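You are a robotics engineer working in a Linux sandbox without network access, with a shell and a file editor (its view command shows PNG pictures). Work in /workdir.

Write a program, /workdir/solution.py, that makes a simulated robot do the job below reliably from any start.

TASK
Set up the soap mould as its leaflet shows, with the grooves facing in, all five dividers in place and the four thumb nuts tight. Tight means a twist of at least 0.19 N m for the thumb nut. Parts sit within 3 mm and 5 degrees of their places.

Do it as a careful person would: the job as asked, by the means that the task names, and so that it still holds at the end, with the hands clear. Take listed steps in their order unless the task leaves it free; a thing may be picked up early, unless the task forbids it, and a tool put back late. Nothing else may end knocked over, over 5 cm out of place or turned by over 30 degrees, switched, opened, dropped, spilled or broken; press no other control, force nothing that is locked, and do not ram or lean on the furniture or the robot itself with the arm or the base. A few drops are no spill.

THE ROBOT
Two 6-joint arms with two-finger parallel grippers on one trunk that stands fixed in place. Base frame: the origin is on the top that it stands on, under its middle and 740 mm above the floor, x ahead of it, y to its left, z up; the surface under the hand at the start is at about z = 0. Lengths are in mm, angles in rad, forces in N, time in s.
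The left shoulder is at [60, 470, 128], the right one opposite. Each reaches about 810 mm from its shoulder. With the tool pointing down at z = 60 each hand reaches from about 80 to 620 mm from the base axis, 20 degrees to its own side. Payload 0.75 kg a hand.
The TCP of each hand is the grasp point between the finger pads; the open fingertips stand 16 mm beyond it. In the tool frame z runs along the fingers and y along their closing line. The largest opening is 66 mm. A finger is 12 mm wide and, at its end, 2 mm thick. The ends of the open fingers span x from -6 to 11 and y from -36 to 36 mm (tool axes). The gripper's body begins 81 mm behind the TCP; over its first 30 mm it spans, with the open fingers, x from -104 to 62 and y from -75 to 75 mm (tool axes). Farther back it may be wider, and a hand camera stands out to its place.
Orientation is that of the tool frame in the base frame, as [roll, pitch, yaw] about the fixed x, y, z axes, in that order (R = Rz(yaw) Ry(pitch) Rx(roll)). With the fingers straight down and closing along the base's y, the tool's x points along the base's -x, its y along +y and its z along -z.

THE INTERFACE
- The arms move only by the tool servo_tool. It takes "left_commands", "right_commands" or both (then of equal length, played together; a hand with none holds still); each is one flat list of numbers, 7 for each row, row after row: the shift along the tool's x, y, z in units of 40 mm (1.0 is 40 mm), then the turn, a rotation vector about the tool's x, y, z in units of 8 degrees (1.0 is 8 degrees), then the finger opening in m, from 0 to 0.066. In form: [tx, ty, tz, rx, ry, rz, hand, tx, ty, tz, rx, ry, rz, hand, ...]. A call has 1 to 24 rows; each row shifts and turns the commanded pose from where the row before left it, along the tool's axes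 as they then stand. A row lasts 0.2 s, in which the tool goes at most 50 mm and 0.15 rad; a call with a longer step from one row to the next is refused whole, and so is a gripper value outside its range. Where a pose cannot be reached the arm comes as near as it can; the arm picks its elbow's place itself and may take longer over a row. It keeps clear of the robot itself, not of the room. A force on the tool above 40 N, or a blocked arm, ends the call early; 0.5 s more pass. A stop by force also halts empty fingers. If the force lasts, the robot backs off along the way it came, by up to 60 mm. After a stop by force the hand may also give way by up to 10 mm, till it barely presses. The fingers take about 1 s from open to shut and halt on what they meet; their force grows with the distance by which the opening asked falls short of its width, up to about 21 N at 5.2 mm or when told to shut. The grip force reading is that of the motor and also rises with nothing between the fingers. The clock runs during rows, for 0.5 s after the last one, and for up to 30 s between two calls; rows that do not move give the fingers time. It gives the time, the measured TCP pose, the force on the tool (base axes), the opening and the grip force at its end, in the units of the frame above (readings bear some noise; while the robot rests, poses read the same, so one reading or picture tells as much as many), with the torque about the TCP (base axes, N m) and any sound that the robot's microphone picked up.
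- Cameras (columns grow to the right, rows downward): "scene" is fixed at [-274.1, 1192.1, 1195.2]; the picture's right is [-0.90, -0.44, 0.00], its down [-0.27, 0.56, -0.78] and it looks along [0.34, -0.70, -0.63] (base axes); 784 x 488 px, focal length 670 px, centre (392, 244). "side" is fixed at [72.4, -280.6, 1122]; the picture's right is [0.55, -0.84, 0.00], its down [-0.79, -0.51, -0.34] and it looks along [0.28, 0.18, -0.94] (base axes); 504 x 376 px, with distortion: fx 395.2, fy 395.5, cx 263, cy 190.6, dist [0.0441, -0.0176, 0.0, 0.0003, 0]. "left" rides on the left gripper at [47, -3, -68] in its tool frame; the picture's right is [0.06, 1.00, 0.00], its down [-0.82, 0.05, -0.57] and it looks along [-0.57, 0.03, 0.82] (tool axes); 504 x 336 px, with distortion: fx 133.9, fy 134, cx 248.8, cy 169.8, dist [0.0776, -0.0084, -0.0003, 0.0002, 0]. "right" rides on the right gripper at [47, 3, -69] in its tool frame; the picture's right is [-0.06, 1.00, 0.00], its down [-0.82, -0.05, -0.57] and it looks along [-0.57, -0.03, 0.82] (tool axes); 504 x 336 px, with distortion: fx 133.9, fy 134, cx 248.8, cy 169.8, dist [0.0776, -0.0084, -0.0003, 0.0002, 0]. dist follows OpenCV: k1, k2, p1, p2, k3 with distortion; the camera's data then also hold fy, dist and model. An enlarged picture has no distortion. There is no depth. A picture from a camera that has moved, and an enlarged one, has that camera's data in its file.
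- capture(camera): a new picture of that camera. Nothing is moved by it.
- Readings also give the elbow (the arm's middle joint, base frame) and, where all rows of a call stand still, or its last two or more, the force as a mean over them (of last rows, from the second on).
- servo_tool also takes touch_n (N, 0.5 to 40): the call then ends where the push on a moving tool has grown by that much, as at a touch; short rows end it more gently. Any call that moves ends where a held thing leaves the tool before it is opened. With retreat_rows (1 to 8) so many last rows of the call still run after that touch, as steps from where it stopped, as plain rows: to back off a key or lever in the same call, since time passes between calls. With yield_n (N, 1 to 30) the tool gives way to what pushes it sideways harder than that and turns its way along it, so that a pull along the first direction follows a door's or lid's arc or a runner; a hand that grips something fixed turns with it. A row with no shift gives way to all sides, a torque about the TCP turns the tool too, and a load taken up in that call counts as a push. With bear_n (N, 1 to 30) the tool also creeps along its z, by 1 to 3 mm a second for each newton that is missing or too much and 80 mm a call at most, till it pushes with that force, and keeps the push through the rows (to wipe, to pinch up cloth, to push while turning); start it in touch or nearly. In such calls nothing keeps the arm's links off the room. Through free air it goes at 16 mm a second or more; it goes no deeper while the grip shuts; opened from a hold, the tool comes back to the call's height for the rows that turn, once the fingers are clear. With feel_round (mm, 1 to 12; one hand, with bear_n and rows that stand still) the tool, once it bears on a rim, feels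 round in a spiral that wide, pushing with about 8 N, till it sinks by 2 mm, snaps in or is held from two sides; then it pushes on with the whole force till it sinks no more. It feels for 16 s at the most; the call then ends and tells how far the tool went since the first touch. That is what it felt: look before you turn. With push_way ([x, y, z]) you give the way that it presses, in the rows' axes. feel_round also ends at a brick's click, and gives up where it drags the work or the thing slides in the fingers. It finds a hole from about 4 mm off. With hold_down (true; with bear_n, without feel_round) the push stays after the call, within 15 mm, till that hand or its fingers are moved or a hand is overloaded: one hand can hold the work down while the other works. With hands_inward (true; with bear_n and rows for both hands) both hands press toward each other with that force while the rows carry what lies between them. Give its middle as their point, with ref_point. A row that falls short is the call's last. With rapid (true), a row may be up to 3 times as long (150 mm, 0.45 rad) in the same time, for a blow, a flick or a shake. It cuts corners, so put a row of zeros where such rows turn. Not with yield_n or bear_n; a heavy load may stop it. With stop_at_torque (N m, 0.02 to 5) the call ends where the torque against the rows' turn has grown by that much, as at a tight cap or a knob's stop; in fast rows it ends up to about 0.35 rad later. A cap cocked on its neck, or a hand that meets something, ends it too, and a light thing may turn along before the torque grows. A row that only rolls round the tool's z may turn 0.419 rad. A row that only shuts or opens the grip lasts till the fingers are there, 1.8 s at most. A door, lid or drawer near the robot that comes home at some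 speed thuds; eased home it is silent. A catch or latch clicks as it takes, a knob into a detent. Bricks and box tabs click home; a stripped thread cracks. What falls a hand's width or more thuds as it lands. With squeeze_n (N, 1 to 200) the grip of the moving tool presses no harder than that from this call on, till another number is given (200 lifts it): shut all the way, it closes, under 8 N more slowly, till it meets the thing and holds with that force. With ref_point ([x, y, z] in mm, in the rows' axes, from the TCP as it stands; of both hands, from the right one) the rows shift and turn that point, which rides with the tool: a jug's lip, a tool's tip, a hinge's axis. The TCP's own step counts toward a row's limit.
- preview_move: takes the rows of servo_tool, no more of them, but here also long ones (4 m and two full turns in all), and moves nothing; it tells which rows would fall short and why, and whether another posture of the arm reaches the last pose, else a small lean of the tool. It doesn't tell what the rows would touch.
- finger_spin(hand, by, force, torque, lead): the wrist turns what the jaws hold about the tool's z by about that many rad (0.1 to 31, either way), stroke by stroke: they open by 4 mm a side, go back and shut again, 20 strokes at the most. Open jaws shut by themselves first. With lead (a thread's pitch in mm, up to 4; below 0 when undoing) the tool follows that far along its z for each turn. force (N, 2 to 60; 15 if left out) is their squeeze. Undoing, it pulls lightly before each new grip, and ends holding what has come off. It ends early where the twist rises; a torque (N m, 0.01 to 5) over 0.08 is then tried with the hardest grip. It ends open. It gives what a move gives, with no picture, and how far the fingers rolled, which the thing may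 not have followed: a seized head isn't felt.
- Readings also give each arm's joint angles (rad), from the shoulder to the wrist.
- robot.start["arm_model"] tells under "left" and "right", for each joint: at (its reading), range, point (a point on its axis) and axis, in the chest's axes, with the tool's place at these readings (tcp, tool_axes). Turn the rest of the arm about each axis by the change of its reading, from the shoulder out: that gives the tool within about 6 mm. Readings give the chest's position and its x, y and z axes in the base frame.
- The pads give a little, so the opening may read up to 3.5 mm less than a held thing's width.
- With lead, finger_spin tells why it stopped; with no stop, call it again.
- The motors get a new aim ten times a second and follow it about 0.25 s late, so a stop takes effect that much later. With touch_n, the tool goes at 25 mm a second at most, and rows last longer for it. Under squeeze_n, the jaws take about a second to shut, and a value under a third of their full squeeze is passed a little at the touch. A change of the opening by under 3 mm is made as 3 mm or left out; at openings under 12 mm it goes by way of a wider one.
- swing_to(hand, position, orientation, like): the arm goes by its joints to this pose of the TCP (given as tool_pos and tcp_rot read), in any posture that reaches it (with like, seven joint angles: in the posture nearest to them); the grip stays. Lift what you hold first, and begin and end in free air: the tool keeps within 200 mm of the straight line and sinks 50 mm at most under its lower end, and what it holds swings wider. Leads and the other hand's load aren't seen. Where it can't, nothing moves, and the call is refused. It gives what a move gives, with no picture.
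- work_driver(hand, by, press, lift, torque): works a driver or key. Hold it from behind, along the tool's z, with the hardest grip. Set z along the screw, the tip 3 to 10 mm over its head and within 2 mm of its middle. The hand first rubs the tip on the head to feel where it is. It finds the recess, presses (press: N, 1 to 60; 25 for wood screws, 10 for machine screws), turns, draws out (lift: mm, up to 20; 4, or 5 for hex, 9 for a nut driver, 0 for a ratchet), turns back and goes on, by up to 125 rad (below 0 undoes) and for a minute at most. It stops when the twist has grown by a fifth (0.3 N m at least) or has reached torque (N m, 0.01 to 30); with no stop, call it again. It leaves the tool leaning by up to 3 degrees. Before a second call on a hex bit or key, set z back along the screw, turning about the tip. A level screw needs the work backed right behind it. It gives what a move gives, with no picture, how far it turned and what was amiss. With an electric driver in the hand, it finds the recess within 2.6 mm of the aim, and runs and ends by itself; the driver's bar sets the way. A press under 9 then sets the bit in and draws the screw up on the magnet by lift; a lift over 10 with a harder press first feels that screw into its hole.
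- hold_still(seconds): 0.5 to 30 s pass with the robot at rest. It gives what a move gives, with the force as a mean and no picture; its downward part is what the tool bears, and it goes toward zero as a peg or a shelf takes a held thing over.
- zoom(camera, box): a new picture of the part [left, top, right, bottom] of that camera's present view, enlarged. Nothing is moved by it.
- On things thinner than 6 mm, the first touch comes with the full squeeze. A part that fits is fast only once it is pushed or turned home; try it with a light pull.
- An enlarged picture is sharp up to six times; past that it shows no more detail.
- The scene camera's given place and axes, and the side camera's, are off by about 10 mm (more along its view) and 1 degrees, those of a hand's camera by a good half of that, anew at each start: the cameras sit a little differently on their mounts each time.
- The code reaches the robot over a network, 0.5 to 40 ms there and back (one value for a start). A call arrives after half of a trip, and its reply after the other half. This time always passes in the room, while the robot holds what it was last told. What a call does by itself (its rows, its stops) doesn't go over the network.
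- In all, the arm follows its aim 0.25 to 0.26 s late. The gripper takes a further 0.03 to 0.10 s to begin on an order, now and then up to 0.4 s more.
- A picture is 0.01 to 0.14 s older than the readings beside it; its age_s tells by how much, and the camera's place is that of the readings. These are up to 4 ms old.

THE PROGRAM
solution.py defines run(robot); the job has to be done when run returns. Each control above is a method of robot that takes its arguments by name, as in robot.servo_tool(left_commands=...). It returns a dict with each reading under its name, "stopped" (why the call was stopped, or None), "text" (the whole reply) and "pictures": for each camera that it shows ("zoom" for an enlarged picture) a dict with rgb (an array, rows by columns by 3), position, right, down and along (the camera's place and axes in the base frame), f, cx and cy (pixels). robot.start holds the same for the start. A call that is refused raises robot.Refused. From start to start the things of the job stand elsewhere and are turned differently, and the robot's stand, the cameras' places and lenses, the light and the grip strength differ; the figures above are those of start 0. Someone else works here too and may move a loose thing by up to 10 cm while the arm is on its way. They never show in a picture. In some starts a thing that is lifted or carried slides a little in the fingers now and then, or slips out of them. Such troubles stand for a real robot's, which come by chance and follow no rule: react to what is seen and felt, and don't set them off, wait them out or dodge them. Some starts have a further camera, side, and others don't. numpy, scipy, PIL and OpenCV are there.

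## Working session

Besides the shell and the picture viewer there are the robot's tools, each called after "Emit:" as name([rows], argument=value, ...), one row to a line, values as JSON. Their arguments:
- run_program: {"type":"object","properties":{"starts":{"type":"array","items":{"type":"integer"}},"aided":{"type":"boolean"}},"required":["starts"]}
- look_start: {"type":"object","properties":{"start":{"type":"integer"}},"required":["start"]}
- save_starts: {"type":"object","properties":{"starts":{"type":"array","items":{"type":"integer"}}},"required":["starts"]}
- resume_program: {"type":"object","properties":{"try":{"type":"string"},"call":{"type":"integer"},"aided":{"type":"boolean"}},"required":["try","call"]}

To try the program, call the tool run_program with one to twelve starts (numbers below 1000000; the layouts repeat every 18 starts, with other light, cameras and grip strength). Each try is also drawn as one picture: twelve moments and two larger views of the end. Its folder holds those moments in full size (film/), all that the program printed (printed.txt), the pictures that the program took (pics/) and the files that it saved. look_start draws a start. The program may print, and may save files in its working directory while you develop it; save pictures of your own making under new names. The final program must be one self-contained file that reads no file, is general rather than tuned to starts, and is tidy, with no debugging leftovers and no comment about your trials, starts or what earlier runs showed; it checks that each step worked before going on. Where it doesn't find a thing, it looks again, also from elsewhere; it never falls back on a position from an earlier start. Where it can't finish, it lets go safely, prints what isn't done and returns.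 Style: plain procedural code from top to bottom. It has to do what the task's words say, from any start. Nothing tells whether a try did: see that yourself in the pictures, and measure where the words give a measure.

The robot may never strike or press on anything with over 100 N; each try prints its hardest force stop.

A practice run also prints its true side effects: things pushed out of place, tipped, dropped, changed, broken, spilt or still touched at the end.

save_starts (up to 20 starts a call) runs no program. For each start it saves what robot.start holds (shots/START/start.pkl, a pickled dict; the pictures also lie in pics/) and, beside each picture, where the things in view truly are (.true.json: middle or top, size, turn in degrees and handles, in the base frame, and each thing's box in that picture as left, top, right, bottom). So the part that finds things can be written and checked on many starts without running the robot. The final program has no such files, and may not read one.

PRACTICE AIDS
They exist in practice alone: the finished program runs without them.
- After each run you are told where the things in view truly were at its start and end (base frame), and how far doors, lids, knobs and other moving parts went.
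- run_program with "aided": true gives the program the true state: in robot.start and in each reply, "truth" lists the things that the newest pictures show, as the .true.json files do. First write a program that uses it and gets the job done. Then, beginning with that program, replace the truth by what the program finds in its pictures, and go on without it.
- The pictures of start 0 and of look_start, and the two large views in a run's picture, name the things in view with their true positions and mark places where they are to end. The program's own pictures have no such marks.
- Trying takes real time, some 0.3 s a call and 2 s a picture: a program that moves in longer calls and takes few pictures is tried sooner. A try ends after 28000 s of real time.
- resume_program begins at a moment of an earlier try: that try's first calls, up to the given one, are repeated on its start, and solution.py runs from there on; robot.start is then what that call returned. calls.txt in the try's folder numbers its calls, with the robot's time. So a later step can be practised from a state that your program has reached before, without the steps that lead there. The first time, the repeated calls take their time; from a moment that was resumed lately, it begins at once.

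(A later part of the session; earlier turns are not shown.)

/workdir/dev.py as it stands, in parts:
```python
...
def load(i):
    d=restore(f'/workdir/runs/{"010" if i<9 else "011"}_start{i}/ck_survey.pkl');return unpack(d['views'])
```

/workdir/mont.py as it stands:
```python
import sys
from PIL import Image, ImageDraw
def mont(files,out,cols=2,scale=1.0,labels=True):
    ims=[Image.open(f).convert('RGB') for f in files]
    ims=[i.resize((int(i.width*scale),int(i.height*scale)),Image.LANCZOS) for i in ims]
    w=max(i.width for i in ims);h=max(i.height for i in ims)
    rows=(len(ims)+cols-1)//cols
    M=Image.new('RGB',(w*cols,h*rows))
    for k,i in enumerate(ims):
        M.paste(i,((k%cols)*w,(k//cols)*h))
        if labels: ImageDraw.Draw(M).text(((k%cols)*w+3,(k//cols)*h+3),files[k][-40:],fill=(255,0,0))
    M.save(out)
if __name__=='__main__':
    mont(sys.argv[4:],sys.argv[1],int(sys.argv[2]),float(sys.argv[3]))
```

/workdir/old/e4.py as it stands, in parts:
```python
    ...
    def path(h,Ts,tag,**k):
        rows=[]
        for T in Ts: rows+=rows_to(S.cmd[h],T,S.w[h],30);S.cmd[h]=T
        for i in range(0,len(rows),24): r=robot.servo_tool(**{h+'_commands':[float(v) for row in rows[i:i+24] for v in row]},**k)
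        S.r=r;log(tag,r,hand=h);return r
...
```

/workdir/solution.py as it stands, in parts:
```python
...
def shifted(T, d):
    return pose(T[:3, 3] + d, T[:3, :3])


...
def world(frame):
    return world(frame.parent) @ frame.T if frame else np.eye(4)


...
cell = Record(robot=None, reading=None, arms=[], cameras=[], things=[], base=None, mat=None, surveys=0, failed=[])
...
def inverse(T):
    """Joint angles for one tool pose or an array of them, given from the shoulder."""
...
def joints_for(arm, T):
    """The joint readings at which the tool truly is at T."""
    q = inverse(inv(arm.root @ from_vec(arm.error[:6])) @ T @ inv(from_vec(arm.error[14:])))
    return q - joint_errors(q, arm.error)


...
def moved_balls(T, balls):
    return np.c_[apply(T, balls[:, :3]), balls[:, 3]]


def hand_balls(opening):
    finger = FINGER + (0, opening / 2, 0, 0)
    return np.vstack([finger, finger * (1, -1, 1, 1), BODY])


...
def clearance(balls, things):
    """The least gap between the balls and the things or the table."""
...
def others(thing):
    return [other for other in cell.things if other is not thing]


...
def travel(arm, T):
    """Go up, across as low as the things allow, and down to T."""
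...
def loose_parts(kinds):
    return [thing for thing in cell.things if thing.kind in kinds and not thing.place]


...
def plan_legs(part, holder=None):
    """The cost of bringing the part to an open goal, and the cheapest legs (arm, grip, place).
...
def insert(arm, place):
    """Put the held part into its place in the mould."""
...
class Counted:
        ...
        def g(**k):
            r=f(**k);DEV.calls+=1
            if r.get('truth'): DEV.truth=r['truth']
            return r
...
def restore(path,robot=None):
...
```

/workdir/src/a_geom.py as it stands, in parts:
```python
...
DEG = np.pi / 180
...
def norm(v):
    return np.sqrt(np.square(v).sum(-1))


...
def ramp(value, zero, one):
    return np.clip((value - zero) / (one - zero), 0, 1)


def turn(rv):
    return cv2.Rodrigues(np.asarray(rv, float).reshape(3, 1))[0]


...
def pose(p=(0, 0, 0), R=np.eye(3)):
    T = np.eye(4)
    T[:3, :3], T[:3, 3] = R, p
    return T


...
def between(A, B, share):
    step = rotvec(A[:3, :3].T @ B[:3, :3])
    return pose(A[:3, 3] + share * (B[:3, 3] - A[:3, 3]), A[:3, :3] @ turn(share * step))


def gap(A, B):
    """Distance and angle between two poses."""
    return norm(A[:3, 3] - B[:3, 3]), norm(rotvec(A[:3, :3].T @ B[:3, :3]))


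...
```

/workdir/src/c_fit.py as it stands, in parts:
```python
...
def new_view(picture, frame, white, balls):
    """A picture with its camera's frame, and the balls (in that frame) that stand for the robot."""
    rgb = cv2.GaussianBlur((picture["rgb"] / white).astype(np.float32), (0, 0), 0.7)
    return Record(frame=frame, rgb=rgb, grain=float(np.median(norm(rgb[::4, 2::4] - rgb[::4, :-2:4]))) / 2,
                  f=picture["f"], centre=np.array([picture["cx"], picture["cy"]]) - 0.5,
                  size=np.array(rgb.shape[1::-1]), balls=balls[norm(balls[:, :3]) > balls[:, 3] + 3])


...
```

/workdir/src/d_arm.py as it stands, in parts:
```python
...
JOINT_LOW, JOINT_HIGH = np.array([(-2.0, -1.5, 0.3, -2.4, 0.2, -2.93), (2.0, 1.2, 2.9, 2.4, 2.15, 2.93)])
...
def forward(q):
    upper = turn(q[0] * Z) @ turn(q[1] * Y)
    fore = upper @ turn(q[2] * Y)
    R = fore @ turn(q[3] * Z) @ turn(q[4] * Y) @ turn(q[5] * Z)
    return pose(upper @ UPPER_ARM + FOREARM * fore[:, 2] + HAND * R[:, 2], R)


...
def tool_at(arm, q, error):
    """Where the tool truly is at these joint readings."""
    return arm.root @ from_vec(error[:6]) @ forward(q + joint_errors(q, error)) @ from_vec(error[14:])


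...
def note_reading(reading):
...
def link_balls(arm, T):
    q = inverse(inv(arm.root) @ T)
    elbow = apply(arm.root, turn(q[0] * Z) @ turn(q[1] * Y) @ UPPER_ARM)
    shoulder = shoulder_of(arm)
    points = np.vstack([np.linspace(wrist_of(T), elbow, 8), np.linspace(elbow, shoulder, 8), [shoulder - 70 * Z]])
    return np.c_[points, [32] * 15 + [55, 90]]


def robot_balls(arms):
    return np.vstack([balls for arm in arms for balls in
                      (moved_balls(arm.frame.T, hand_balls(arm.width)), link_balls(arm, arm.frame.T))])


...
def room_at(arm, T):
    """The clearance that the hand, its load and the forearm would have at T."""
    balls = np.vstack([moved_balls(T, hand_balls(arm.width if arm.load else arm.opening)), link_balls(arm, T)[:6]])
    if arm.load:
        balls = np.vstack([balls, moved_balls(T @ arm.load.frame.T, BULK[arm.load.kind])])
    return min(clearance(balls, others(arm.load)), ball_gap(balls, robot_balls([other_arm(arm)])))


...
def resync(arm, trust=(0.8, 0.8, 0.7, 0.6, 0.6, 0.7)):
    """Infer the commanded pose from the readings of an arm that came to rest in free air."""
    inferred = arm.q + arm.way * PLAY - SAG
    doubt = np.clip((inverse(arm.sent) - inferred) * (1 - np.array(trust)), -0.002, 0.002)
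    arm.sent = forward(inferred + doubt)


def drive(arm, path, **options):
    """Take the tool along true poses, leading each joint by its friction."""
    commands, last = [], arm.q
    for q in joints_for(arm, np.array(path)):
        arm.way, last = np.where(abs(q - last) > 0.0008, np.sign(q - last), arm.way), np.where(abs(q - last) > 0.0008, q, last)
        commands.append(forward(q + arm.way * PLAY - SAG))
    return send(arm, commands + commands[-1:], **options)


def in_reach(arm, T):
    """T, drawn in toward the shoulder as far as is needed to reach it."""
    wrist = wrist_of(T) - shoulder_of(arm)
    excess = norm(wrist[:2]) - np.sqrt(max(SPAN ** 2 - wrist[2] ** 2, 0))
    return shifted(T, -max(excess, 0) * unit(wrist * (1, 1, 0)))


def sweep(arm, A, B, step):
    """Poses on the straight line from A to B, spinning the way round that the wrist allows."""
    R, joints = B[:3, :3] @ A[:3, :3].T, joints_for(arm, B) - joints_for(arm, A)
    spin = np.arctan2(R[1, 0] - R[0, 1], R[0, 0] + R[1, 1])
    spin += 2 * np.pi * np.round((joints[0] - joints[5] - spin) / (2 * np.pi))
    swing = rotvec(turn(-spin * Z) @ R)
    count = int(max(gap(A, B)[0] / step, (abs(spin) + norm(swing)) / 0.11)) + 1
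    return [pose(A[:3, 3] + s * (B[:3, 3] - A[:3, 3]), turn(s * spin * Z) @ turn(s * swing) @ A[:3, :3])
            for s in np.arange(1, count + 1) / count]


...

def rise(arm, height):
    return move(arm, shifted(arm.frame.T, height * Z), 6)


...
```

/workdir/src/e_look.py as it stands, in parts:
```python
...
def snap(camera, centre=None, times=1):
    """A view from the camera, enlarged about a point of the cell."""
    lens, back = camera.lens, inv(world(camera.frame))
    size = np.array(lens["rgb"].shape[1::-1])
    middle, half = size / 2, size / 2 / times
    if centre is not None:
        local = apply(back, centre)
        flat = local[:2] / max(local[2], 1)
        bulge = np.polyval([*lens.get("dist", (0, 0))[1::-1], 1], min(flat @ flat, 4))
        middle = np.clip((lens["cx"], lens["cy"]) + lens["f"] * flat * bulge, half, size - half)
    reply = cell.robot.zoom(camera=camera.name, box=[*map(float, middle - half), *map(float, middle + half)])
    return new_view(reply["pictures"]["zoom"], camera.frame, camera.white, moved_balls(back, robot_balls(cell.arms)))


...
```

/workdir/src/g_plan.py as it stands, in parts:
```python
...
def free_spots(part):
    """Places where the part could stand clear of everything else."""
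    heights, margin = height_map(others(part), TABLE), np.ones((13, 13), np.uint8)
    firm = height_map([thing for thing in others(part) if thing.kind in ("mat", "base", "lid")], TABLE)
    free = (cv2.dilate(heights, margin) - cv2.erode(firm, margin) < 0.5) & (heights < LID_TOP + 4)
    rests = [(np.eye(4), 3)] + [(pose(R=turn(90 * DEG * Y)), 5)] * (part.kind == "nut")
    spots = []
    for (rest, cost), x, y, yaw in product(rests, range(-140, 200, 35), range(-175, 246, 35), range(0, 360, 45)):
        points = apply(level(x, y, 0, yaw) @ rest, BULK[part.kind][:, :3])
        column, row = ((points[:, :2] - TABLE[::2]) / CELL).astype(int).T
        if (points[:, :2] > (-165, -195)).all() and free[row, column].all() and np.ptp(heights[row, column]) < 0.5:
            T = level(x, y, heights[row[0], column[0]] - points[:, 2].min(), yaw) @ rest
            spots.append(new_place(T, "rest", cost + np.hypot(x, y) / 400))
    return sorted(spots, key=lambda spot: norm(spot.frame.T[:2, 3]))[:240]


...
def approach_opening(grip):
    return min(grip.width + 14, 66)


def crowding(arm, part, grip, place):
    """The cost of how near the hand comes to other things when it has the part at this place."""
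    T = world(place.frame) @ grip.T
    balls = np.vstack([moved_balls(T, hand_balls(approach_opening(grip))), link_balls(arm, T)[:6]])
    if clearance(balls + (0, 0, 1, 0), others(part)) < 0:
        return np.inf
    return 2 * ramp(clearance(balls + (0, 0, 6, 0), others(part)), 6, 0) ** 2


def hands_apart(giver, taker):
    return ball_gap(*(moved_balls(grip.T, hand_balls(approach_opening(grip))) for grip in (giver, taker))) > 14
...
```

```bash
cd /workdir && cat dev.py | head -20; cat > /tmp/a.py <<'E'
import sys; sys.path.insert(0,'/workdir')
from solution import *
for ck in (1361,1371,1437,1492,1506,1621,1703):
    restore(f'/workdir/runs/023_start28/ck_{ck}.pkl')
    a=cell.arms[0]; print(ck,a.q,cell.reading['left_joint angles'],inverse(a.sent), cell.reading.get("left joints allow a turn about the tool's z of"))
restore('/workdir/runs/023_start28/ck_1371.pkl')
part=loose_parts(['nut'])[0]; c,legs=plan_legs(part); arm,g,p=legs[0]
T=shifted(world(part.frame)@g.T,45*Z)
import solution
def fake(arm,path,**k):
    print(joints_for(arm,np.array(path))[::2]); return False
solution.drive=fake
travel(arm,T)
print(cell.robot, [ (j) for j in pickle.load(open('/workdir/shots/0/start.pkl','rb'))['arm_model']['left']['range']])
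E
python /tmp/a.py
```

```text
import glob,json,sys
for _f in sorted(glob.glob('/workdir/src/*.py')): exec(compile(open(_f).read(),_f,'exec'))
def load(i):
    d=restore(f'/workdir/runs/{"010" if i<9 else "011"}_start{i}/ck_survey.pkl');return unpack(d['views'])
1361 [-0.24 -0.53  2.11  0.09  1.54 -0.23] [0.243, -0.529, 0.0, 2.114, -0.091, 1.536, 0.225] [-0.24 -0.55  2.1   0.09  1.54 -0.22] None
1371 [-0.44  0.47  1.72  0.82  1.42 -2.33] [0.435, 0.468, 0.0, 1.716, -0.819, 1.414, 2.33] [-0.44  0.46  1.71  0.82  1.42 -2.33] None
1437 [-0.04 -0.44  2.25 -0.08  0.42  0.28] [0.045, -0.442, 0.0, 2.25, -3.061, -0.422, 2.862] [-0.05 -0.45  2.25 -0.09  0.42  0.28] None
1492 [-0.21 -0.02  1.6  -0.09  1.36  0.08] [0.208, -0.019, 0.0, 1.595, -3.047, -1.365, 3.058] [-0.21 -0.05  1.59 -0.09  1.37  0.08] None
1506 [ 0.24  0.5   1.6  -0.55  1.53  1.87] [-0.239, 0.501, 0.0, 1.6, -2.588, -1.529, 1.269] [ 0.24  0.47  1.59 -0.55  1.53  1.87] None
1621 [-0.09 -0.26  1.9  -0.08  1.34  0.08] [0.086, -0.264, 0.0, 1.901, -3.06, -1.34, 3.058] [-0.09 -0.29  1.89 -0.08  1.34  0.08] None
1703 [-0.42 -0.18  1.77 -0.08  1.44  0.09] [0.424, -0.175, 0.0, 1.773, -3.06, -1.443, 3.054] [-0.42 -0.21  1.76 -0.08  1.45  0.08] None
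[[-0.44  0.45  1.71  0.82  1.44 -2.31]
 [-0.46  0.38  1.83  0.91  1.3  -2.24]
 [-0.47  0.31  1.96  1.01  1.16 -2.18]
 [-0.47  0.24  2.08  1.13  1.02 -2.12]
 [-0.45  0.17  2.19  1.27  0.86 -2.08]
 [-0.4   0.1   2.29  1.44  0.69 -2.06]
 [-0.33  0.04  2.38  1.66  0.52 -2.08]
 [-0.23  0.    2.44  2.03  0.34 -2.23]
 [-0.11 -0.02  2.47  2.86  0.21 -2.81]
 [ 0.01 -0.01  2.47 -2.3   0.26  2.59]
 [ 0.13  0.02  2.44 -1.78  0.44  2.3 ]
 [ 0.23  0.08  2.37 -1.49  0.63  2.24]
 [ 0.3   0.15  2.28 -1.29  0.8   2.24]
 [ 0.34  0.22  2.16 -1.13  0.97  2.26]
 [ 0.35  0.3   2.04 -1.    1.13  2.3 ]
 [ 0.35  0.38  1.9  -0.88  1.29  2.34]
 [ 0.35  0.43  1.83 -0.83  1.37  2.36]]
      travel [ -1.5 -15.3 -10.2] 179.78
None [[-3.05433, 3.05433], [-1.81514, 1.22173], [0.0, 0.0], [0.03491, 3.10669], [-3.05433, 3.05433], [-1.8326, 2.19911], [-3.05433, 3.05433]]
```

```bash
cd /workdir && grep -n -E "PLAN nut|CARRY nut|LOST|CHANGED|STOPPED|at grip|closed|line up|ledge|lower|find nut|in mould|TWIST|turns" runs/023_start32/log.txt | awk -F: '$1>740' | sed 's/np.float64//g' | cut -c1-215 | tail -75
```

```text
749:   STOPPED stopped in row 3 (right hand): the torque grew by the amount asked; the commanded pose is now the measured one [1.1, 2.4, 1.0] [  65.62 -112.82  108.94]
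753:   TWIST 0.0 [0.11 0.11 0.1  0.1 ] [] [  63.7  -112.79  124.57]
757:   STOPPED stopped in row 3 (right hand): the torque grew by the amount asked; the commanded pose is now the measured one [1.1, 1.7, 1.0] [  67.22 -112.54  112.18]
760:   TWIST 0.23 [0.11 0.15 0.09 0.1 ] [0.24 0.06 0.21 0.23 0.2 ] [  64.7  -111.91  112.01]
764:PLAN nut [271.04 403.35  14.19] 4.0 l[x0 l48]>rest(-35,-35,85 y180 t0) r[x-1 l0]>goal(-83,-111,97 y-1 t0)
769:      turns [(0.27), (0.19), (0.18), (0.11)]
774:   at grip [-2.3  0.5  0.4 -0.  -0.4  0.1] truth [268. 404.  13.] y-86 t90 est-truth [ 4.4 -0.6  0.3] y-2.0 t84.9
775:   closed 24.8 26.0
780:CARRY nut 3.5 l[x2 l48]>rest(-35,-35,85 y180 t0) r[x-1 l0]>goal(-83,-111,97 y-1 t0)
787:CARRY nut inf
791:   LOST nut
811:  in mould nut 3 [(0.01), (0.01)] [ 1.3 -1.   0.6]
812:      turns [(0.32), (0.32), (0.29), (0.29)]
813:  find nut 0 0 [-48. 175.  23.] 0.31 0.32 128
817:PLAN nut [-47.52 175.47  22.82] 3.2 l[x0 l12]>rest(-35,-35,85 y-90 t0) r[x-1 l0]>goal(-83,-111,97 y-1 t0)
820:      turns [(0.43), (0.42), (0.36), (0.36)]
824:   STOPPED stopped in row 3 (left hand): the force on the tool passed its limit at 53 N (the readings are from after the stop); the commanded pose is now the measured one [-2.8, 5.5, 3.8] [-48.99 173.52  59.15]
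826:   at grip [ -8.8  -2.5 -26.7   1.2  -1.   -0.2] truth [-47. 177.  18.] y165 t180 est-truth [-1.2 -1.5 -1.8] y1.4 t5.6
828:   LOST nut
848:  in mould nut 3 [(0.01), (0.01)] [ 1.9 -1.   2.3]
849:      turns [(0.4), (0.4), (0.37), (0.35)]
850:  find nut 0 0 [-47. 176.  14.] 0.41 0.41 160
854:PLAN nut [-46.77 175.82  14.12] 3.2 l[x0 l12]>rest(-35,-35,85 y180 t0) r[x-1 l0]>goal(-83,-111,97 y-0 t0)
858:      turns [(0.27), (0.26), (0.27), (0.25)]
859:   CHANGED 6.566682961332774 3.1368016199356883 truth [-47. 177.  18.] y165 t180 est-truth [ 0.7 -1.4  2.7] y154.5 t177.4
981:  in mould nut 3 [(0.01), (0.01)] [ 1.6 -0.6  1.1]
982:      turns [(0.24), (0.24), (0.23), (0.19)]
983:  find nut 0 0 [-47. 176.  17.] 0.28 0.28 163
986:PLAN nut [-46.62 176.45  17.26] 3.2 l[x0 l12]>rest(-35,-35,85 y0 t0) r[x-1 l0]>goal(-83,-111,97 y-0 t0)
990:      turns [(0.32), (0.32), (0.34), (0.28)]
991:   CHANGED 1.5749187983353616 3.101657548874284 truth [-47. 177.  18.] y165 t180 est-truth [-0.2 -0.8  0.7] y4.6 t178.8
993:PLAN nut [-47.2  176.21  18.7 ] 10.1 l[x0 l132]>rest(35,-35,88 y-135 t90) r[x0 l36]>rest(-35,-35,85 y0 t0) r[x-1 l0]>goal(-83,-112,97 y-0 t0)
997:      turns [(0.29), (0.28), (0.28), (0.26)]
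1002:   at grip [-0.4  0.2  0.4 -0.   0.1  0.4] truth [-47. 177.  18.] y165 t180 est-truth [-0.3 -1.7  2.1] y4.6 t176.8
1003:   closed 24.8 25.9
1008:CARRY nut 9.4 l[x0 l129]>rest(-35,35,88 y-45 t90) r[x0 l36]>rest(-35,-35,85 y0 t0) r[x-1 l0]>goal(-83,-113,97 y-1 t0)
1016:   line up 0.67 -0.6 truth [-35.  37.  95.] y-135 t90 est-truth [-0.5 -1.6  0.9] y-7.7 t89.8
1017:      lower -1.5 [-1.  -1.2  3.2] [-1.4, 0.1, 6.4]
1021:   LOST nut
1041:  in mould nut 3 [(0.01), (0.01)] [ 1.3 -1.6 12.7]
1042:      turns [(0.07), (0.07), (0.07), (0.07)]
1043:  find nut 0 0 [ 146. -385.   10.] 0.07 0.13 128
1044:      turns [(0.02), (0.02), (0.02), (0.0)]
1045:  find nut 0 0 [-37. 574.   6.] 0.02 0.01 40
1046:      turns [(0.01), (0.01), (0.01), (0.02)]
1047:  find nut 0 0 [-221.  160.   12.] 0.02 0.06 172
1048:      turns [(0.01), (0.01), (0.03), (0.0)]
1049:  find nut 0 0 [-38. 604.   7.] 0.01 0.03 24
1050:      turns [(0.38), (0.37), (0.3), (0.37)]
1051:  find nut 0 1 [ 70. 115.  97.] 0.38 0.37 197
1052:      turns [(0.04), (0.06), (0.04), (0.07)]
1053:  find nut 0 1 [295. -49. 274.] 0.06 0.15 30
1054:      turns [(0.03), (0.04), (0.04), (0.05)]
1055:  find nut 0 1 [227. -39. 274.] 0.04 0.03 46
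1056:      turns [(0.03), (0.03), (0.05), (0.05)]
1057:  find nut 0 1 [286. -67. 271.] 0.04 0.06 37
```

```bash
cd /workdir && sed -n '764,792p;817,828p;1008,1022p' runs/023_start32/log.txt | sed 's/np.float64//g' | cut -c1-215
```

```text
PLAN nut [271.04 403.35  14.19] 4.0 l[x0 l48]>rest(-35,-35,85 y180 t0) r[x-1 l0]>goal(-83,-111,97 y-1 t0)
      travel [0.5 0.7 6.1] 1.27
      travel [ -0.4  -1.6 -10.1] 1.25
[218 c1361] inspect nut:0.26/186 mat:0.52/348 left d[ 0.4 -2.2 -0.2  0.2  0.   0. ] part d[-0.7  0.  -1.5  4.1  1.5 -0. ]
[219 c1361] inspectP nut:0.26/186 mat:0.52/348 left d[ 0.4 -2.2 -0.2  0.2  0.   0. ] part d[-0.7  0.  -1.5  4.8  1.9 -0. ]
      turns [(0.27), (0.19), (0.18), (0.11)]
      move [-1.3  0.9 -2.8] 0.11
[220 c1364] inspect nut:0.31/119 mat:0.64/172 left d[ 0.1 -0.6  0.1  0.1  0.  -0.1] part d[-0.1  0.1  0.   0.1  0.1 -0. ]
      move [0.4 0.8 0.3] 0.1
      move [2.1 0.3 1.1] 0.44
   at grip [-2.3  0.5  0.4 -0.  -0.4  0.1] truth [268. 404.  13.] y-86 t90 est-truth [ 4.4 -0.6  0.3] y-2.0 t84.9
   closed 24.8 26.0
      move [-2.5 -0.2 -1.2] 0.73
CHECKPOINT nut call 1369 t 1667.2 real 5203 cpu 201
[221 c1373] inspect nut:0.26/140 mat:0.60/232 left d[ 0.2 -1.2  0.2  0.1  0.   0. ] part d[-0.2 -0.2 -0.3  0.  -0.3  0. ]
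[222 c1373] inspectP nut:0.27/140 mat:0.60/232 left d[ 0.2 -1.2  0.3  0.1  0.   0. ] part d[-0.2 -0.2 -0.4 -0.6  0.2 -0. ]
CARRY nut 3.5 l[x2 l48]>rest(-35,-35,85 y180 t0) r[x-1 l0]>goal(-83,-111,97 y-1 t0)
      travel [-0.4 -1.4 -0.8] 0.32
[223 c1380] inspect nut:0.18/199 mat:0.34/164 base:0.28/120 lid:0.15/547 bar:0.19/227 left d[-0.  -0.1  0.7 -0.2  0.1  0. ] part d[ 0.1  0.1  0.5 -0.  -1.2  0. ]
[224 c1380] inspectP nut:0.21/198 mat:0.37/162 base:0.28/120 lid:0.17/547 short wall:0.18/67 left d[ 0.7 -0.4 -0.2 -0.1 -0.   0. ] part d[  0.2   0.2   0.2  -1.9 -17.5   0.8]
CHECKPOINT nut call 1381 t 1683.9 real 5235 cpu 204
[225 c1385] inspect nut:0.22/201 mat:0.38/162 base:0.29/120 lid:0.18/552 left d[ 0.4 -0.1  0.   0.1  0.  -0. ] part d[-0.1 -0.   0.4 -1.4 -5.3  0. ]
[226 c1385] inspectP nut:0.21/207 mat:0.38/162 base:0.29/120 lid:0.18/551 left d[ 0.3 -0.1 -0.   0.1  0.  -0. ] part d[  0.2  -0.1   1.    0.  -10.4   0.1]
CARRY nut inf
      travel [-0.7 -1.9  1.4] 0.56
      move [ 0.5 -1.1  0.1] 0.46
      move [0.4 1.  1.2] 0.4
   LOST nut
      travel [-0.5 -1.7  6.9] 2.06
PLAN nut [-47.52 175.47  22.82] 3.2 l[x0 l12]>rest(-35,-35,85 y-90 t0) r[x-1 l0]>goal(-83,-111,97 y-1 t0)
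      travel [-0.6 -0.2 -2.8] 1.2
[235 c1441] inspect nut:0.40/93 mat:0.33/492 base:0.36/536 lid:0.19/193 bar:0.08/21 long wall:0.18/271 left d[ 0.9 -0.2 -0.7  0.1 -0.1 -0.1] part d[-0.4  0.5 -5.1  1.8 -0.2  0. ]
      turns [(0.43), (0.42), (0.36), (0.36)]
      move [ 0.7 -1.6 -0.2] 0.46
[236 c1444] inspect nut:0.35/109 mat:0.37/212 base:0.50/224 lid:0.19/53 bar:0.15/69 bar:0.10/17 left d[ 0.7  0.  -0.8  0.2 -0.2 -0.1] part d[-0.  -0.1 -1.9  0.   0.1  0. ]
      move [ 0.1 -3.1 14. ] 1.46
   STOPPED stopped in row 3 (left hand): the force on the tool passed its limit at 53 N (the readings are from after the stop); the commanded pose is now the measured one [-2.8, 5.5, 3.8] [-48.99 173.52  59.15]
      move [ 0.4 -2.1 28.2] 1.57
   at grip [ -8.8  -2.5 -26.7   1.2  -1.   -0.2] truth [-47. 177.  18.] y165 t180 est-truth [-1.2 -1.5 -1.8] y1.4 t5.6
      move [ 1.5 -3.2  9.1] 1.7
   LOST nut
CARRY nut 9.4 l[x0 l129]>rest(-35,35,88 y-45 t90) r[x0 l36]>rest(-35,-35,85 y0 t0) r[x-1 l0]>goal(-83,-113,97 y-1 t0)
      travel [-0.2 -0.7 -3.3] 0.8
[302 c1776] inspect nut:0.12/180 mat:0.28/171 base:0.14/228 long wall:0.10/4 short wall:0.09/41 left d[-1.1 -0.7  0.1  0.2  0.1  0. ] part d[ 0.4 -0.   1.   0.4 -0.   0. ]
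[303 c1776] inspectP nut:0.13/180 mat:0.28/171 base:0.14/228 long wall:0.10/4 short wall:0.09/41 left d[-1.1 -0.7  0.1  0.2  0.1  0. ] part d[ 0.4 -0.1  1.   1.2  0.1  0. ]
      move [0.6 0.1 0.9] 0.23
      move [ 0.2  0.1 -1. ] 0.41
[304 c1782] inspect nut:0.13/178 mat:0.20/203 base:0.25/275 lid:0.19/446 long wall:0.14/3 short wall:0.19/16 left d[-0.1 -0.1 -0.3  0.1  0.   0. ] part d[-0.2 -0.1 -0.6  0.4 -0.2  0. ]
[305 c1782] inspectP nut:0.13/176 mat:0.19/204 base:0.17/260 lid:0.18/443 long wall:0.17/5 left d[-0.1 -0.2 -0.3  0.1  0.   0. ] part d[ 0.1 -0.2 -0.1  1.2  0.5 -0. ]
   line up 0.67 -0.6 truth [-35.  37.  95.] y-135 t90 est-truth [-0.5 -1.6  0.9] y-7.7 t89.8
      lower -1.5 [-1.  -1.2  3.2] [-1.4, 0.1, 6.4]
      move [-0.9  1.7 -0.8] 0.46
[306 c1789] inspect nut:0.13/182 mat:0.30/194 base:0.19/293 lid:0.17/456 left d[ 0.  -0.2  0.3  0.1  0.   0. ] part d[ 0.3  4.5  1.1 -0.   0.9 -0. ]
[307 c1789] inspectP nut:0.12/181 mat:0.30/194 base:0.18/295 left d[ 0.6  0.9 -0.3  0.1  0.2 -0. ] part d[0.7 5.3 1.2 0.7 2.  0. ]
   LOST nut
      travel [-1.1  0.4 -0.6] 0.53
```

```bash
cd /workdir && python mont.py /tmp/m.jpg 2 0.75 runs/023_start32/o/{218,224,235,306}.jpg
```

```text
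(no output)
```

View /tmp/m.jpg

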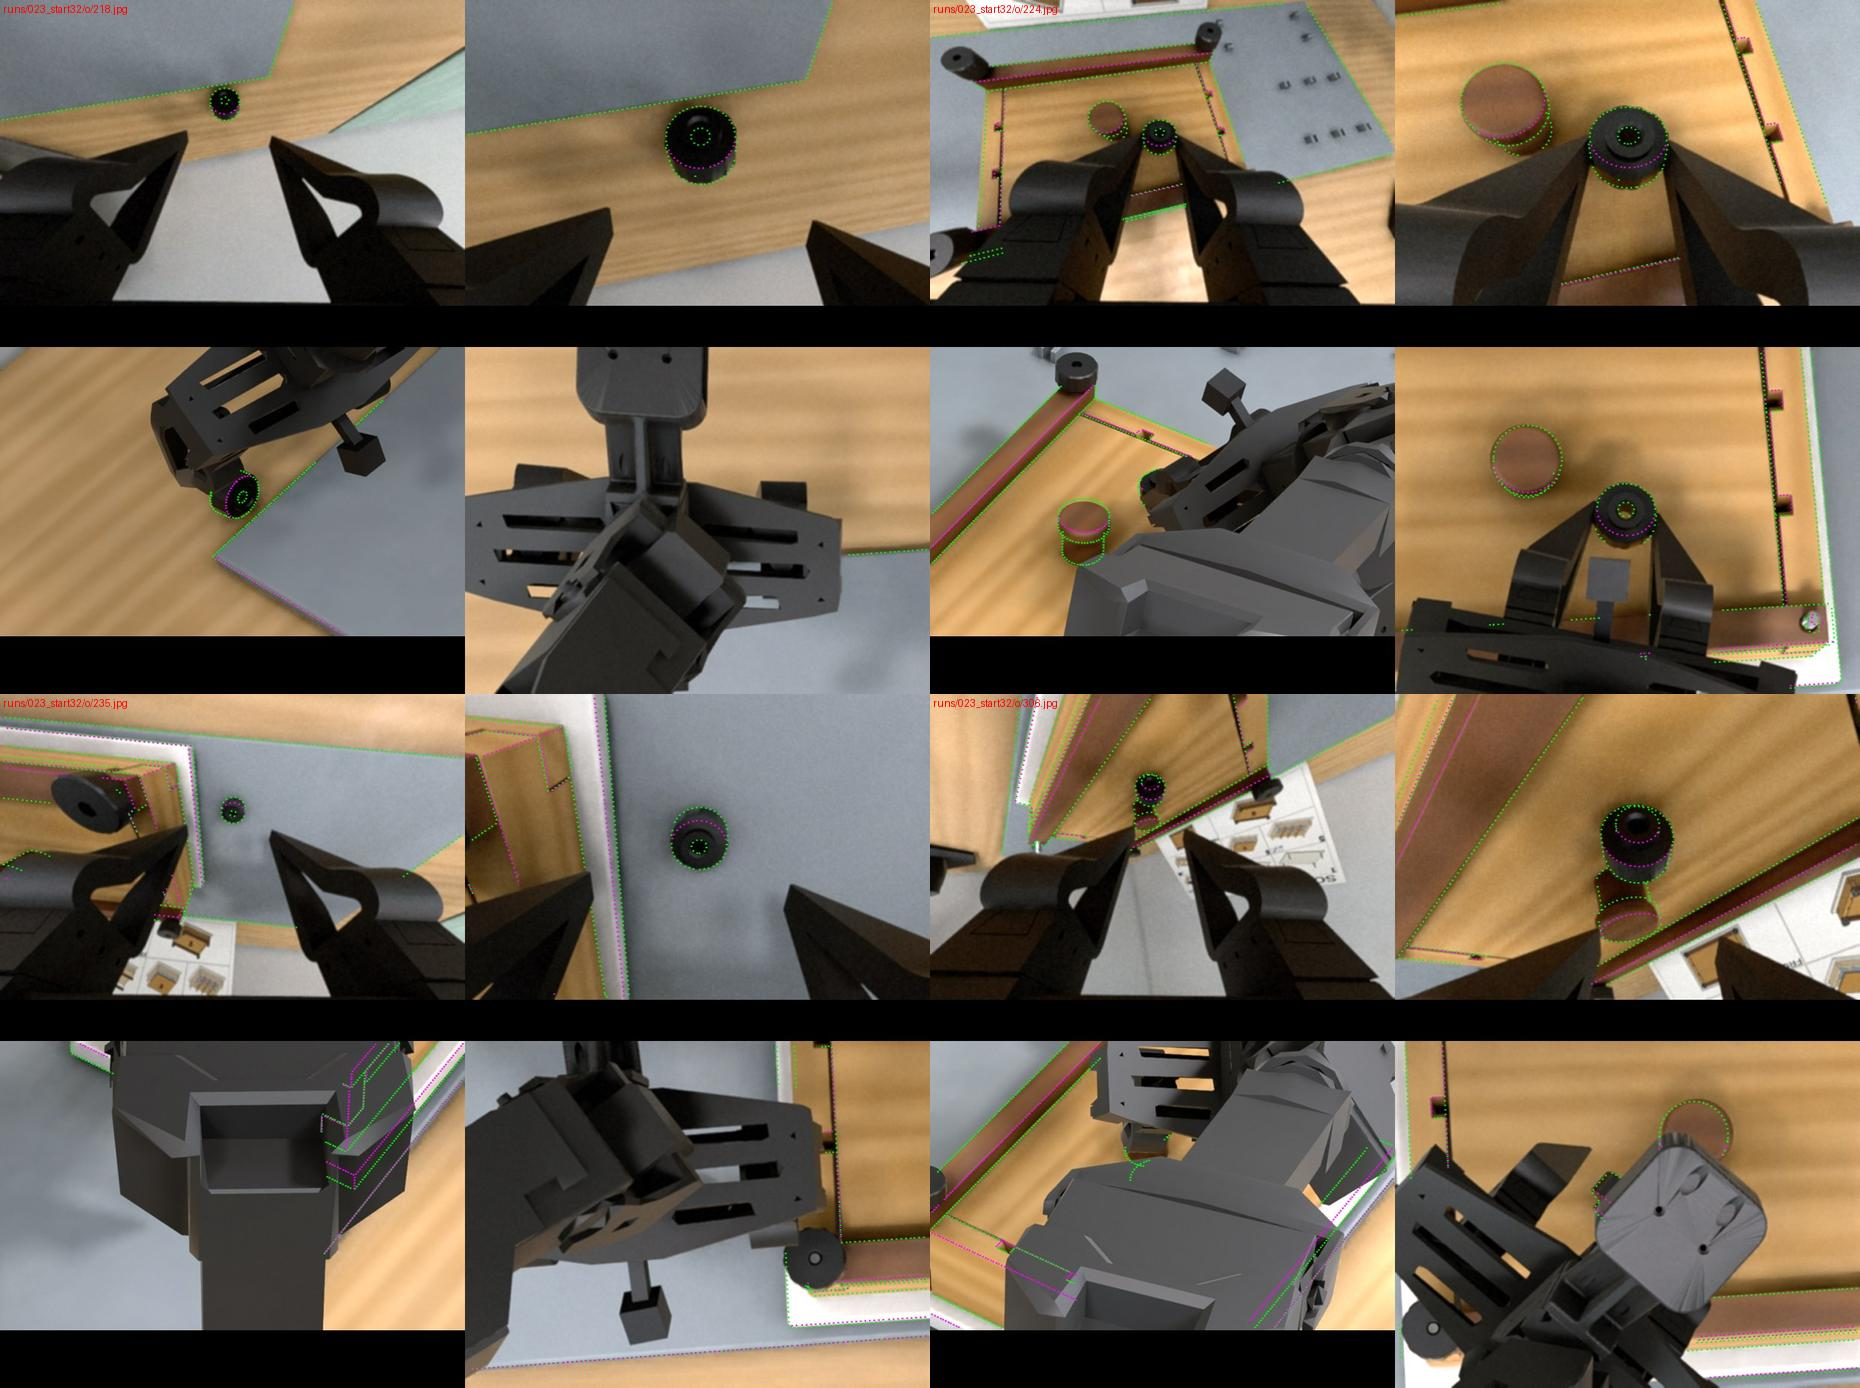

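```bash
cd /workdir && grep -n CHECKPOINT runs/023_start32/log.txt | sed -n '38,48p' | cut -c1-80; cat > /tmp/a.py <<'E'
import sys; sys.path.insert(0,'/workdir')
from solution import *
import glob
ck=max(int(f.split('_')[-1][:-4]) for f in glob.glob('/workdir/runs/023_start32/ck_*.pkl') if int(f.split('_')[-1][:-4])<1441)
restore(f'/workdir/runs/023_start32/ck_{ck}.pkl')
part=loose_parts(['nut'])[0]; c,legs=plan_legs(part); arm,g,p=legs[0]
T=world(part.frame)@g.T; print(T, c)
for z in range(26,80,5):
    P=T.copy(); P[:3,3]=(-49,173.5,z)
    b=moved_balls(P,hand_balls(39)); cl=[clearance(x[None],others(part)) for x in b]; k=np.argmin(cl)
    print(z,round(cl[k],1),hand_balls(39)[k],b[k])
print([world(t.frame)[:3,3] for t in cell.things if t.kind=='nut'])
E
python /tmp/a.py; ls runs/023_start32/pics | grep -E "^14(3[6-9]|4[0-5])"
```

```text
763:CHECKPOINT nut call 1352 t 1640.0 real 5169 cpu 198
777:CHECKPOINT nut call 1369 t 1667.2 real 5203 cpu 201
784:CHECKPOINT nut call 1381 t 1683.9 real 5235 cpu 204
816:CHECKPOINT nut call 1435 t 1750.8 real 5324 cpu 211
853:CHECKPOINT nut call 1490 t 1812.5 real 5418 cpu 219
860:CHECKPOINT nut call 1497 t 1823.1 real 5434 cpu 221
881:CHECKPOINT nut call 1540 t 1865.7 real 5488 cpu 224
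901:CHECKPOINT nut call 1581 t 1905.0 real 5553 cpu 227
921:CHECKPOINT nut call 1622 t 1942.3 real 5611 cpu 230
941:CHECKPOINT nut call 1663 t 1979.0 real 5662 cpu 233
961:CHECKPOINT nut call 1704 t 2017.0 real 5718 cpu 237
[[ -1.     0.01   0.1  -45.63]
 [  0.     1.    -0.06 176.34]
 [ -0.1   -0.06  -0.99  37.51]
 [  0.     0.     0.     1.  ]] 3.19210719514567
26 -1.4 [ 7.62 20.76 15.    1.18] [-54.99 193.33   9.12   1.18]
31 3.4 [ 14.82 -36.36 -45.    11.98] [-68.36 139.92  76.44  11.98]
36 2.6 [ 14.94 -36.62 -56.    12.16] [-69.55 140.32  92.37  12.16]
41 2.2 [ 14.94 -36.62 -56.    12.16] [-69.55 140.32  97.37  12.16]
46 2.2 [ 14.94 -36.62 -56.    12.16] [-69.55 140.32 102.37  12.16]
51 2.3 [ 14.94 -36.62 -56.    12.16] [-69.55 140.32 107.37  12.16]
56 2.6 [ 14.82 -36.36 -45.    11.98] [-68.36 139.92 101.44  11.98]
61 2.6 [ 14.82 -36.36 -45.    11.98] [-68.36 139.92 106.44  11.98]
66 3.5 [ 14.82 -36.36 -45.    11.98] [-68.36 139.92 111.44  11.98]
71 5.8 [ 14.82 -36.36 -45.    11.98] [-68.36 139.92 116.44  11.98]
76 8.0 [ 13.62 -33.76 -35.    10.18] [-66.18 141.92 111.46  10.18]
[array([ 69.48, 115.18,  95.42]), array([  67.48, -111.43,   97.05]), array([-80.44, 115.77,  98.7 ]), array([-47.52, 175.47,  22.82])]
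1437_zoom.json
1437_zoom.png
1438_zoom.json
1438_zoom.png
1439_zoom.json
1439_zoom.png
1440_zoom.json
1440_zoom.png
1442_zoom.json
1442_zoom.png
1443_zoom.json
1443_zoom.png
1444_zoom.json
1444_zoom.png
1445_zoom.json
1445_zoom.png
```

```bash
cd /workdir && python - <<'E'
def sub(f,a,b):
    s=open(f).read(); assert s.count(a)==1,(f,a,s.count(a)); open(f,'w').write(s.replace(a,b))
f='src/d_arm.py'
s=open(f).read()
a=s.index('def sweep(arm'); b=s.index('def rise(arm')
s=s[:a]+'''def straight(A, B, step):
    """Poses on the straight line from A to B."""
    distance, angle = gap(A, B)
    count = int(max(distance / step, angle / 0.11)) + 1
    return [between(A, B, (k + 1) / count) for k in range(count)]


def follow(arm, path):
    """Go along a path through free air; tells whether the tool got to its end."""
    path = [in_reach(arm, T) for T in path]
    done = drive(arm, path)
    if done:
        resync(arm)
    distance, angle = gap(arm.frame.T, path[-1])
    print("      move" if len(path) < 14 else "      travel", (arm.frame.T[:3, 3] - path[-1][:3, 3]).round(1), round(angle / DEG, 2), "MISSED" * (not (distance < 20 and angle < 0.15)))  #D
    return done and distance < 20 and angle < 0.15


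def move(arm, T, step=12):
    return follow(arm, straight(arm.frame.T, T, step))


def right_wrist(arm):
    """Bring a wrist that has turned over back to its usual posture, well above everything."""
    if cell.reading[arm.name + "_joint angles"][5] < 0:
        print("   FLIPPED")  #D
        rise(arm, max(220 - arm.frame.T[2, 3], 10))
        T, q = shifted(forward(arm.q), arm.shoulder), arm.q
        note_reading(cell.robot.swing_to(
            hand=arm.name, position=T[:3, 3].tolist(), orientation=Rotation.from_matrix(T[:3, :3]).as_euler("xyz").tolist(),
            like=[float(angle) for angle in (-q[0], q[1], 0, q[2], -q[3], q[4], -q[5])]))
        arm.sent, arm.way = forward(arm.q), np.zeros(6)


def travel(arm, T):
    """Go up, across by the joints as low as the things allow, and down to T."""
    right_wrist(arm)
    A = arm.frame.T
    for height in max(A[2, 3], T[2, 3]) + np.arange(0, 200, 10):
        up, over = (in_reach(arm, shifted(P, (height - P[2, 3]) * Z)) for P in (A, T))
        ends = joints_for(arm, np.array([up, over]))
        count = int(max(gap(up, over)[0] / 24, abs(ends[1] - ends[0]).max() / 0.11)) + 2
        across = [tool_at(arm, q, arm.error) for q in np.linspace(*ends, count)]
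        if all(room_at(arm, P) > 16 for P in across):
            break
    return follow(arm, straight(A, up, 16) + across[1:] + straight(over, T, 12))


'''+s[b:]
open(f,'w').write(s)
sub(f,'''    for q in joints_for(arm, np.array(path)):
''','''    for q in np.clip(joints_for(arm, np.array(path)), JOINT_LOW - 0.06, JOINT_HIGH + 0.06):
''')
sub('src/e_look.py','''    return new_view(reply["pictures"]["zoom"], camera.frame, camera.white, moved_balls(back, robot_balls(cell.arms)))''',
'''    balls = moved_balls(back, robot_balls(cell.arms)) * (1, 1, 1, 1 if camera.frame.parent else 1.45)
    return new_view(reply["pictures"]["zoom"], camera.frame, camera.white, balls)''')
sub('src/g_plan.py','''    T = world(place.frame) @ grip.T
    balls = np.vstack([moved_balls(T, hand_balls(approach_opening(grip))), link_balls(arm, T)[:6]])
    if clearance(balls + (0, 0, 1, 0), others(part)) < 0:
        return np.inf
    return 2 * ramp(clearance(balls + (0, 0, 6, 0), others(part)), 6, 0) ** 2
''','''    T = world(place.frame) @ grip.T
    balls = np.vstack([moved_balls(T, hand_balls(approach_opening(grip))), link_balls(arm, T)[:6]])
    balls[:, 3] = np.minimum(1.4 * balls[:, 3], balls[:, 3] + 5)
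    if clearance(balls + (0, 0, 1.5, 0), others(part)) < 0:
        return np.inf
    least = min(clearance(balls + (0, 0, height, 0), others(part)) for height in (6, 24))
    return 2 * ramp(least, 6, 0) ** 2 if least > 0 else np.inf
''')
sub('src/g_plan.py','''    rests = [(np.eye(4), 3)] + [(pose(R=turn(90 * DEG * Y)), 5)] * (part.kind == "nut")
''','''    rests = [(np.eye(4), 3)] + [(pose(R=turn(lean * DEG * Y)), 5) for lean in (90, 180) if part.kind == "nut"]
''')
sub('src/g_plan.py','''    return sorted(spots, key=lambda spot: norm(spot.frame.T[:2, 3]))[:240]''','''    return sorted(spots, key=lambda spot: norm(spot.frame.T[:2, 3]))[:120 * len(rests) + 120]''')
E
grep -n "sweep" src/*.py; cat v/p1.py
```

```text
exec(open('/workdir/dev.py').read())
import resource
for i in map(int,sys.argv[1:]):
    load(i);add_truth(i);print('==',i)
    for kind in JOB:
        while open_numbers(kind):
            t0=time.process_time()
            cost,legs,part=min([(*plan_legs(p),p) for p in loose_parts([kind])],key=lambda e:e[0])
            print(' ',kind,part.frame.T[:3,3],round(cost,1),*map(desc,legs),f'{time.process_time()-t0:.1f}s')
            if not legs: break
            part.place=legs[-1][2];part.frame.T=world(part.place.frame)
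print(resource.getrusage(resource.RUSAGE_SELF).ru_maxrss/1e3,'MB')
```

```bash
cd /workdir && ls && wc -l src/*.py
```

```text
cks.txt
dev.py
explib.py
head.py
kin.py
kin2.py
lg.sh
main.py
mk.sh
mont.py
old
pics
runs
shots
sm.sh
solution.py
src
start0
t1.py
v
vis0.py
x1.py
x2.py
x3.py
x4.py
x5.py
x6.py
   94 src/a_geom.py
  153 src/b_shapes.py
  212 src/c_fit.py
  319 src/d_arm.py
  127 src/e_look.py
  261 src/f_find.py
  164 src/g_plan.py
  389 src/h_hand.py
  120 src/i_main.py
   91 src/z_dev.py
 1930 total
```

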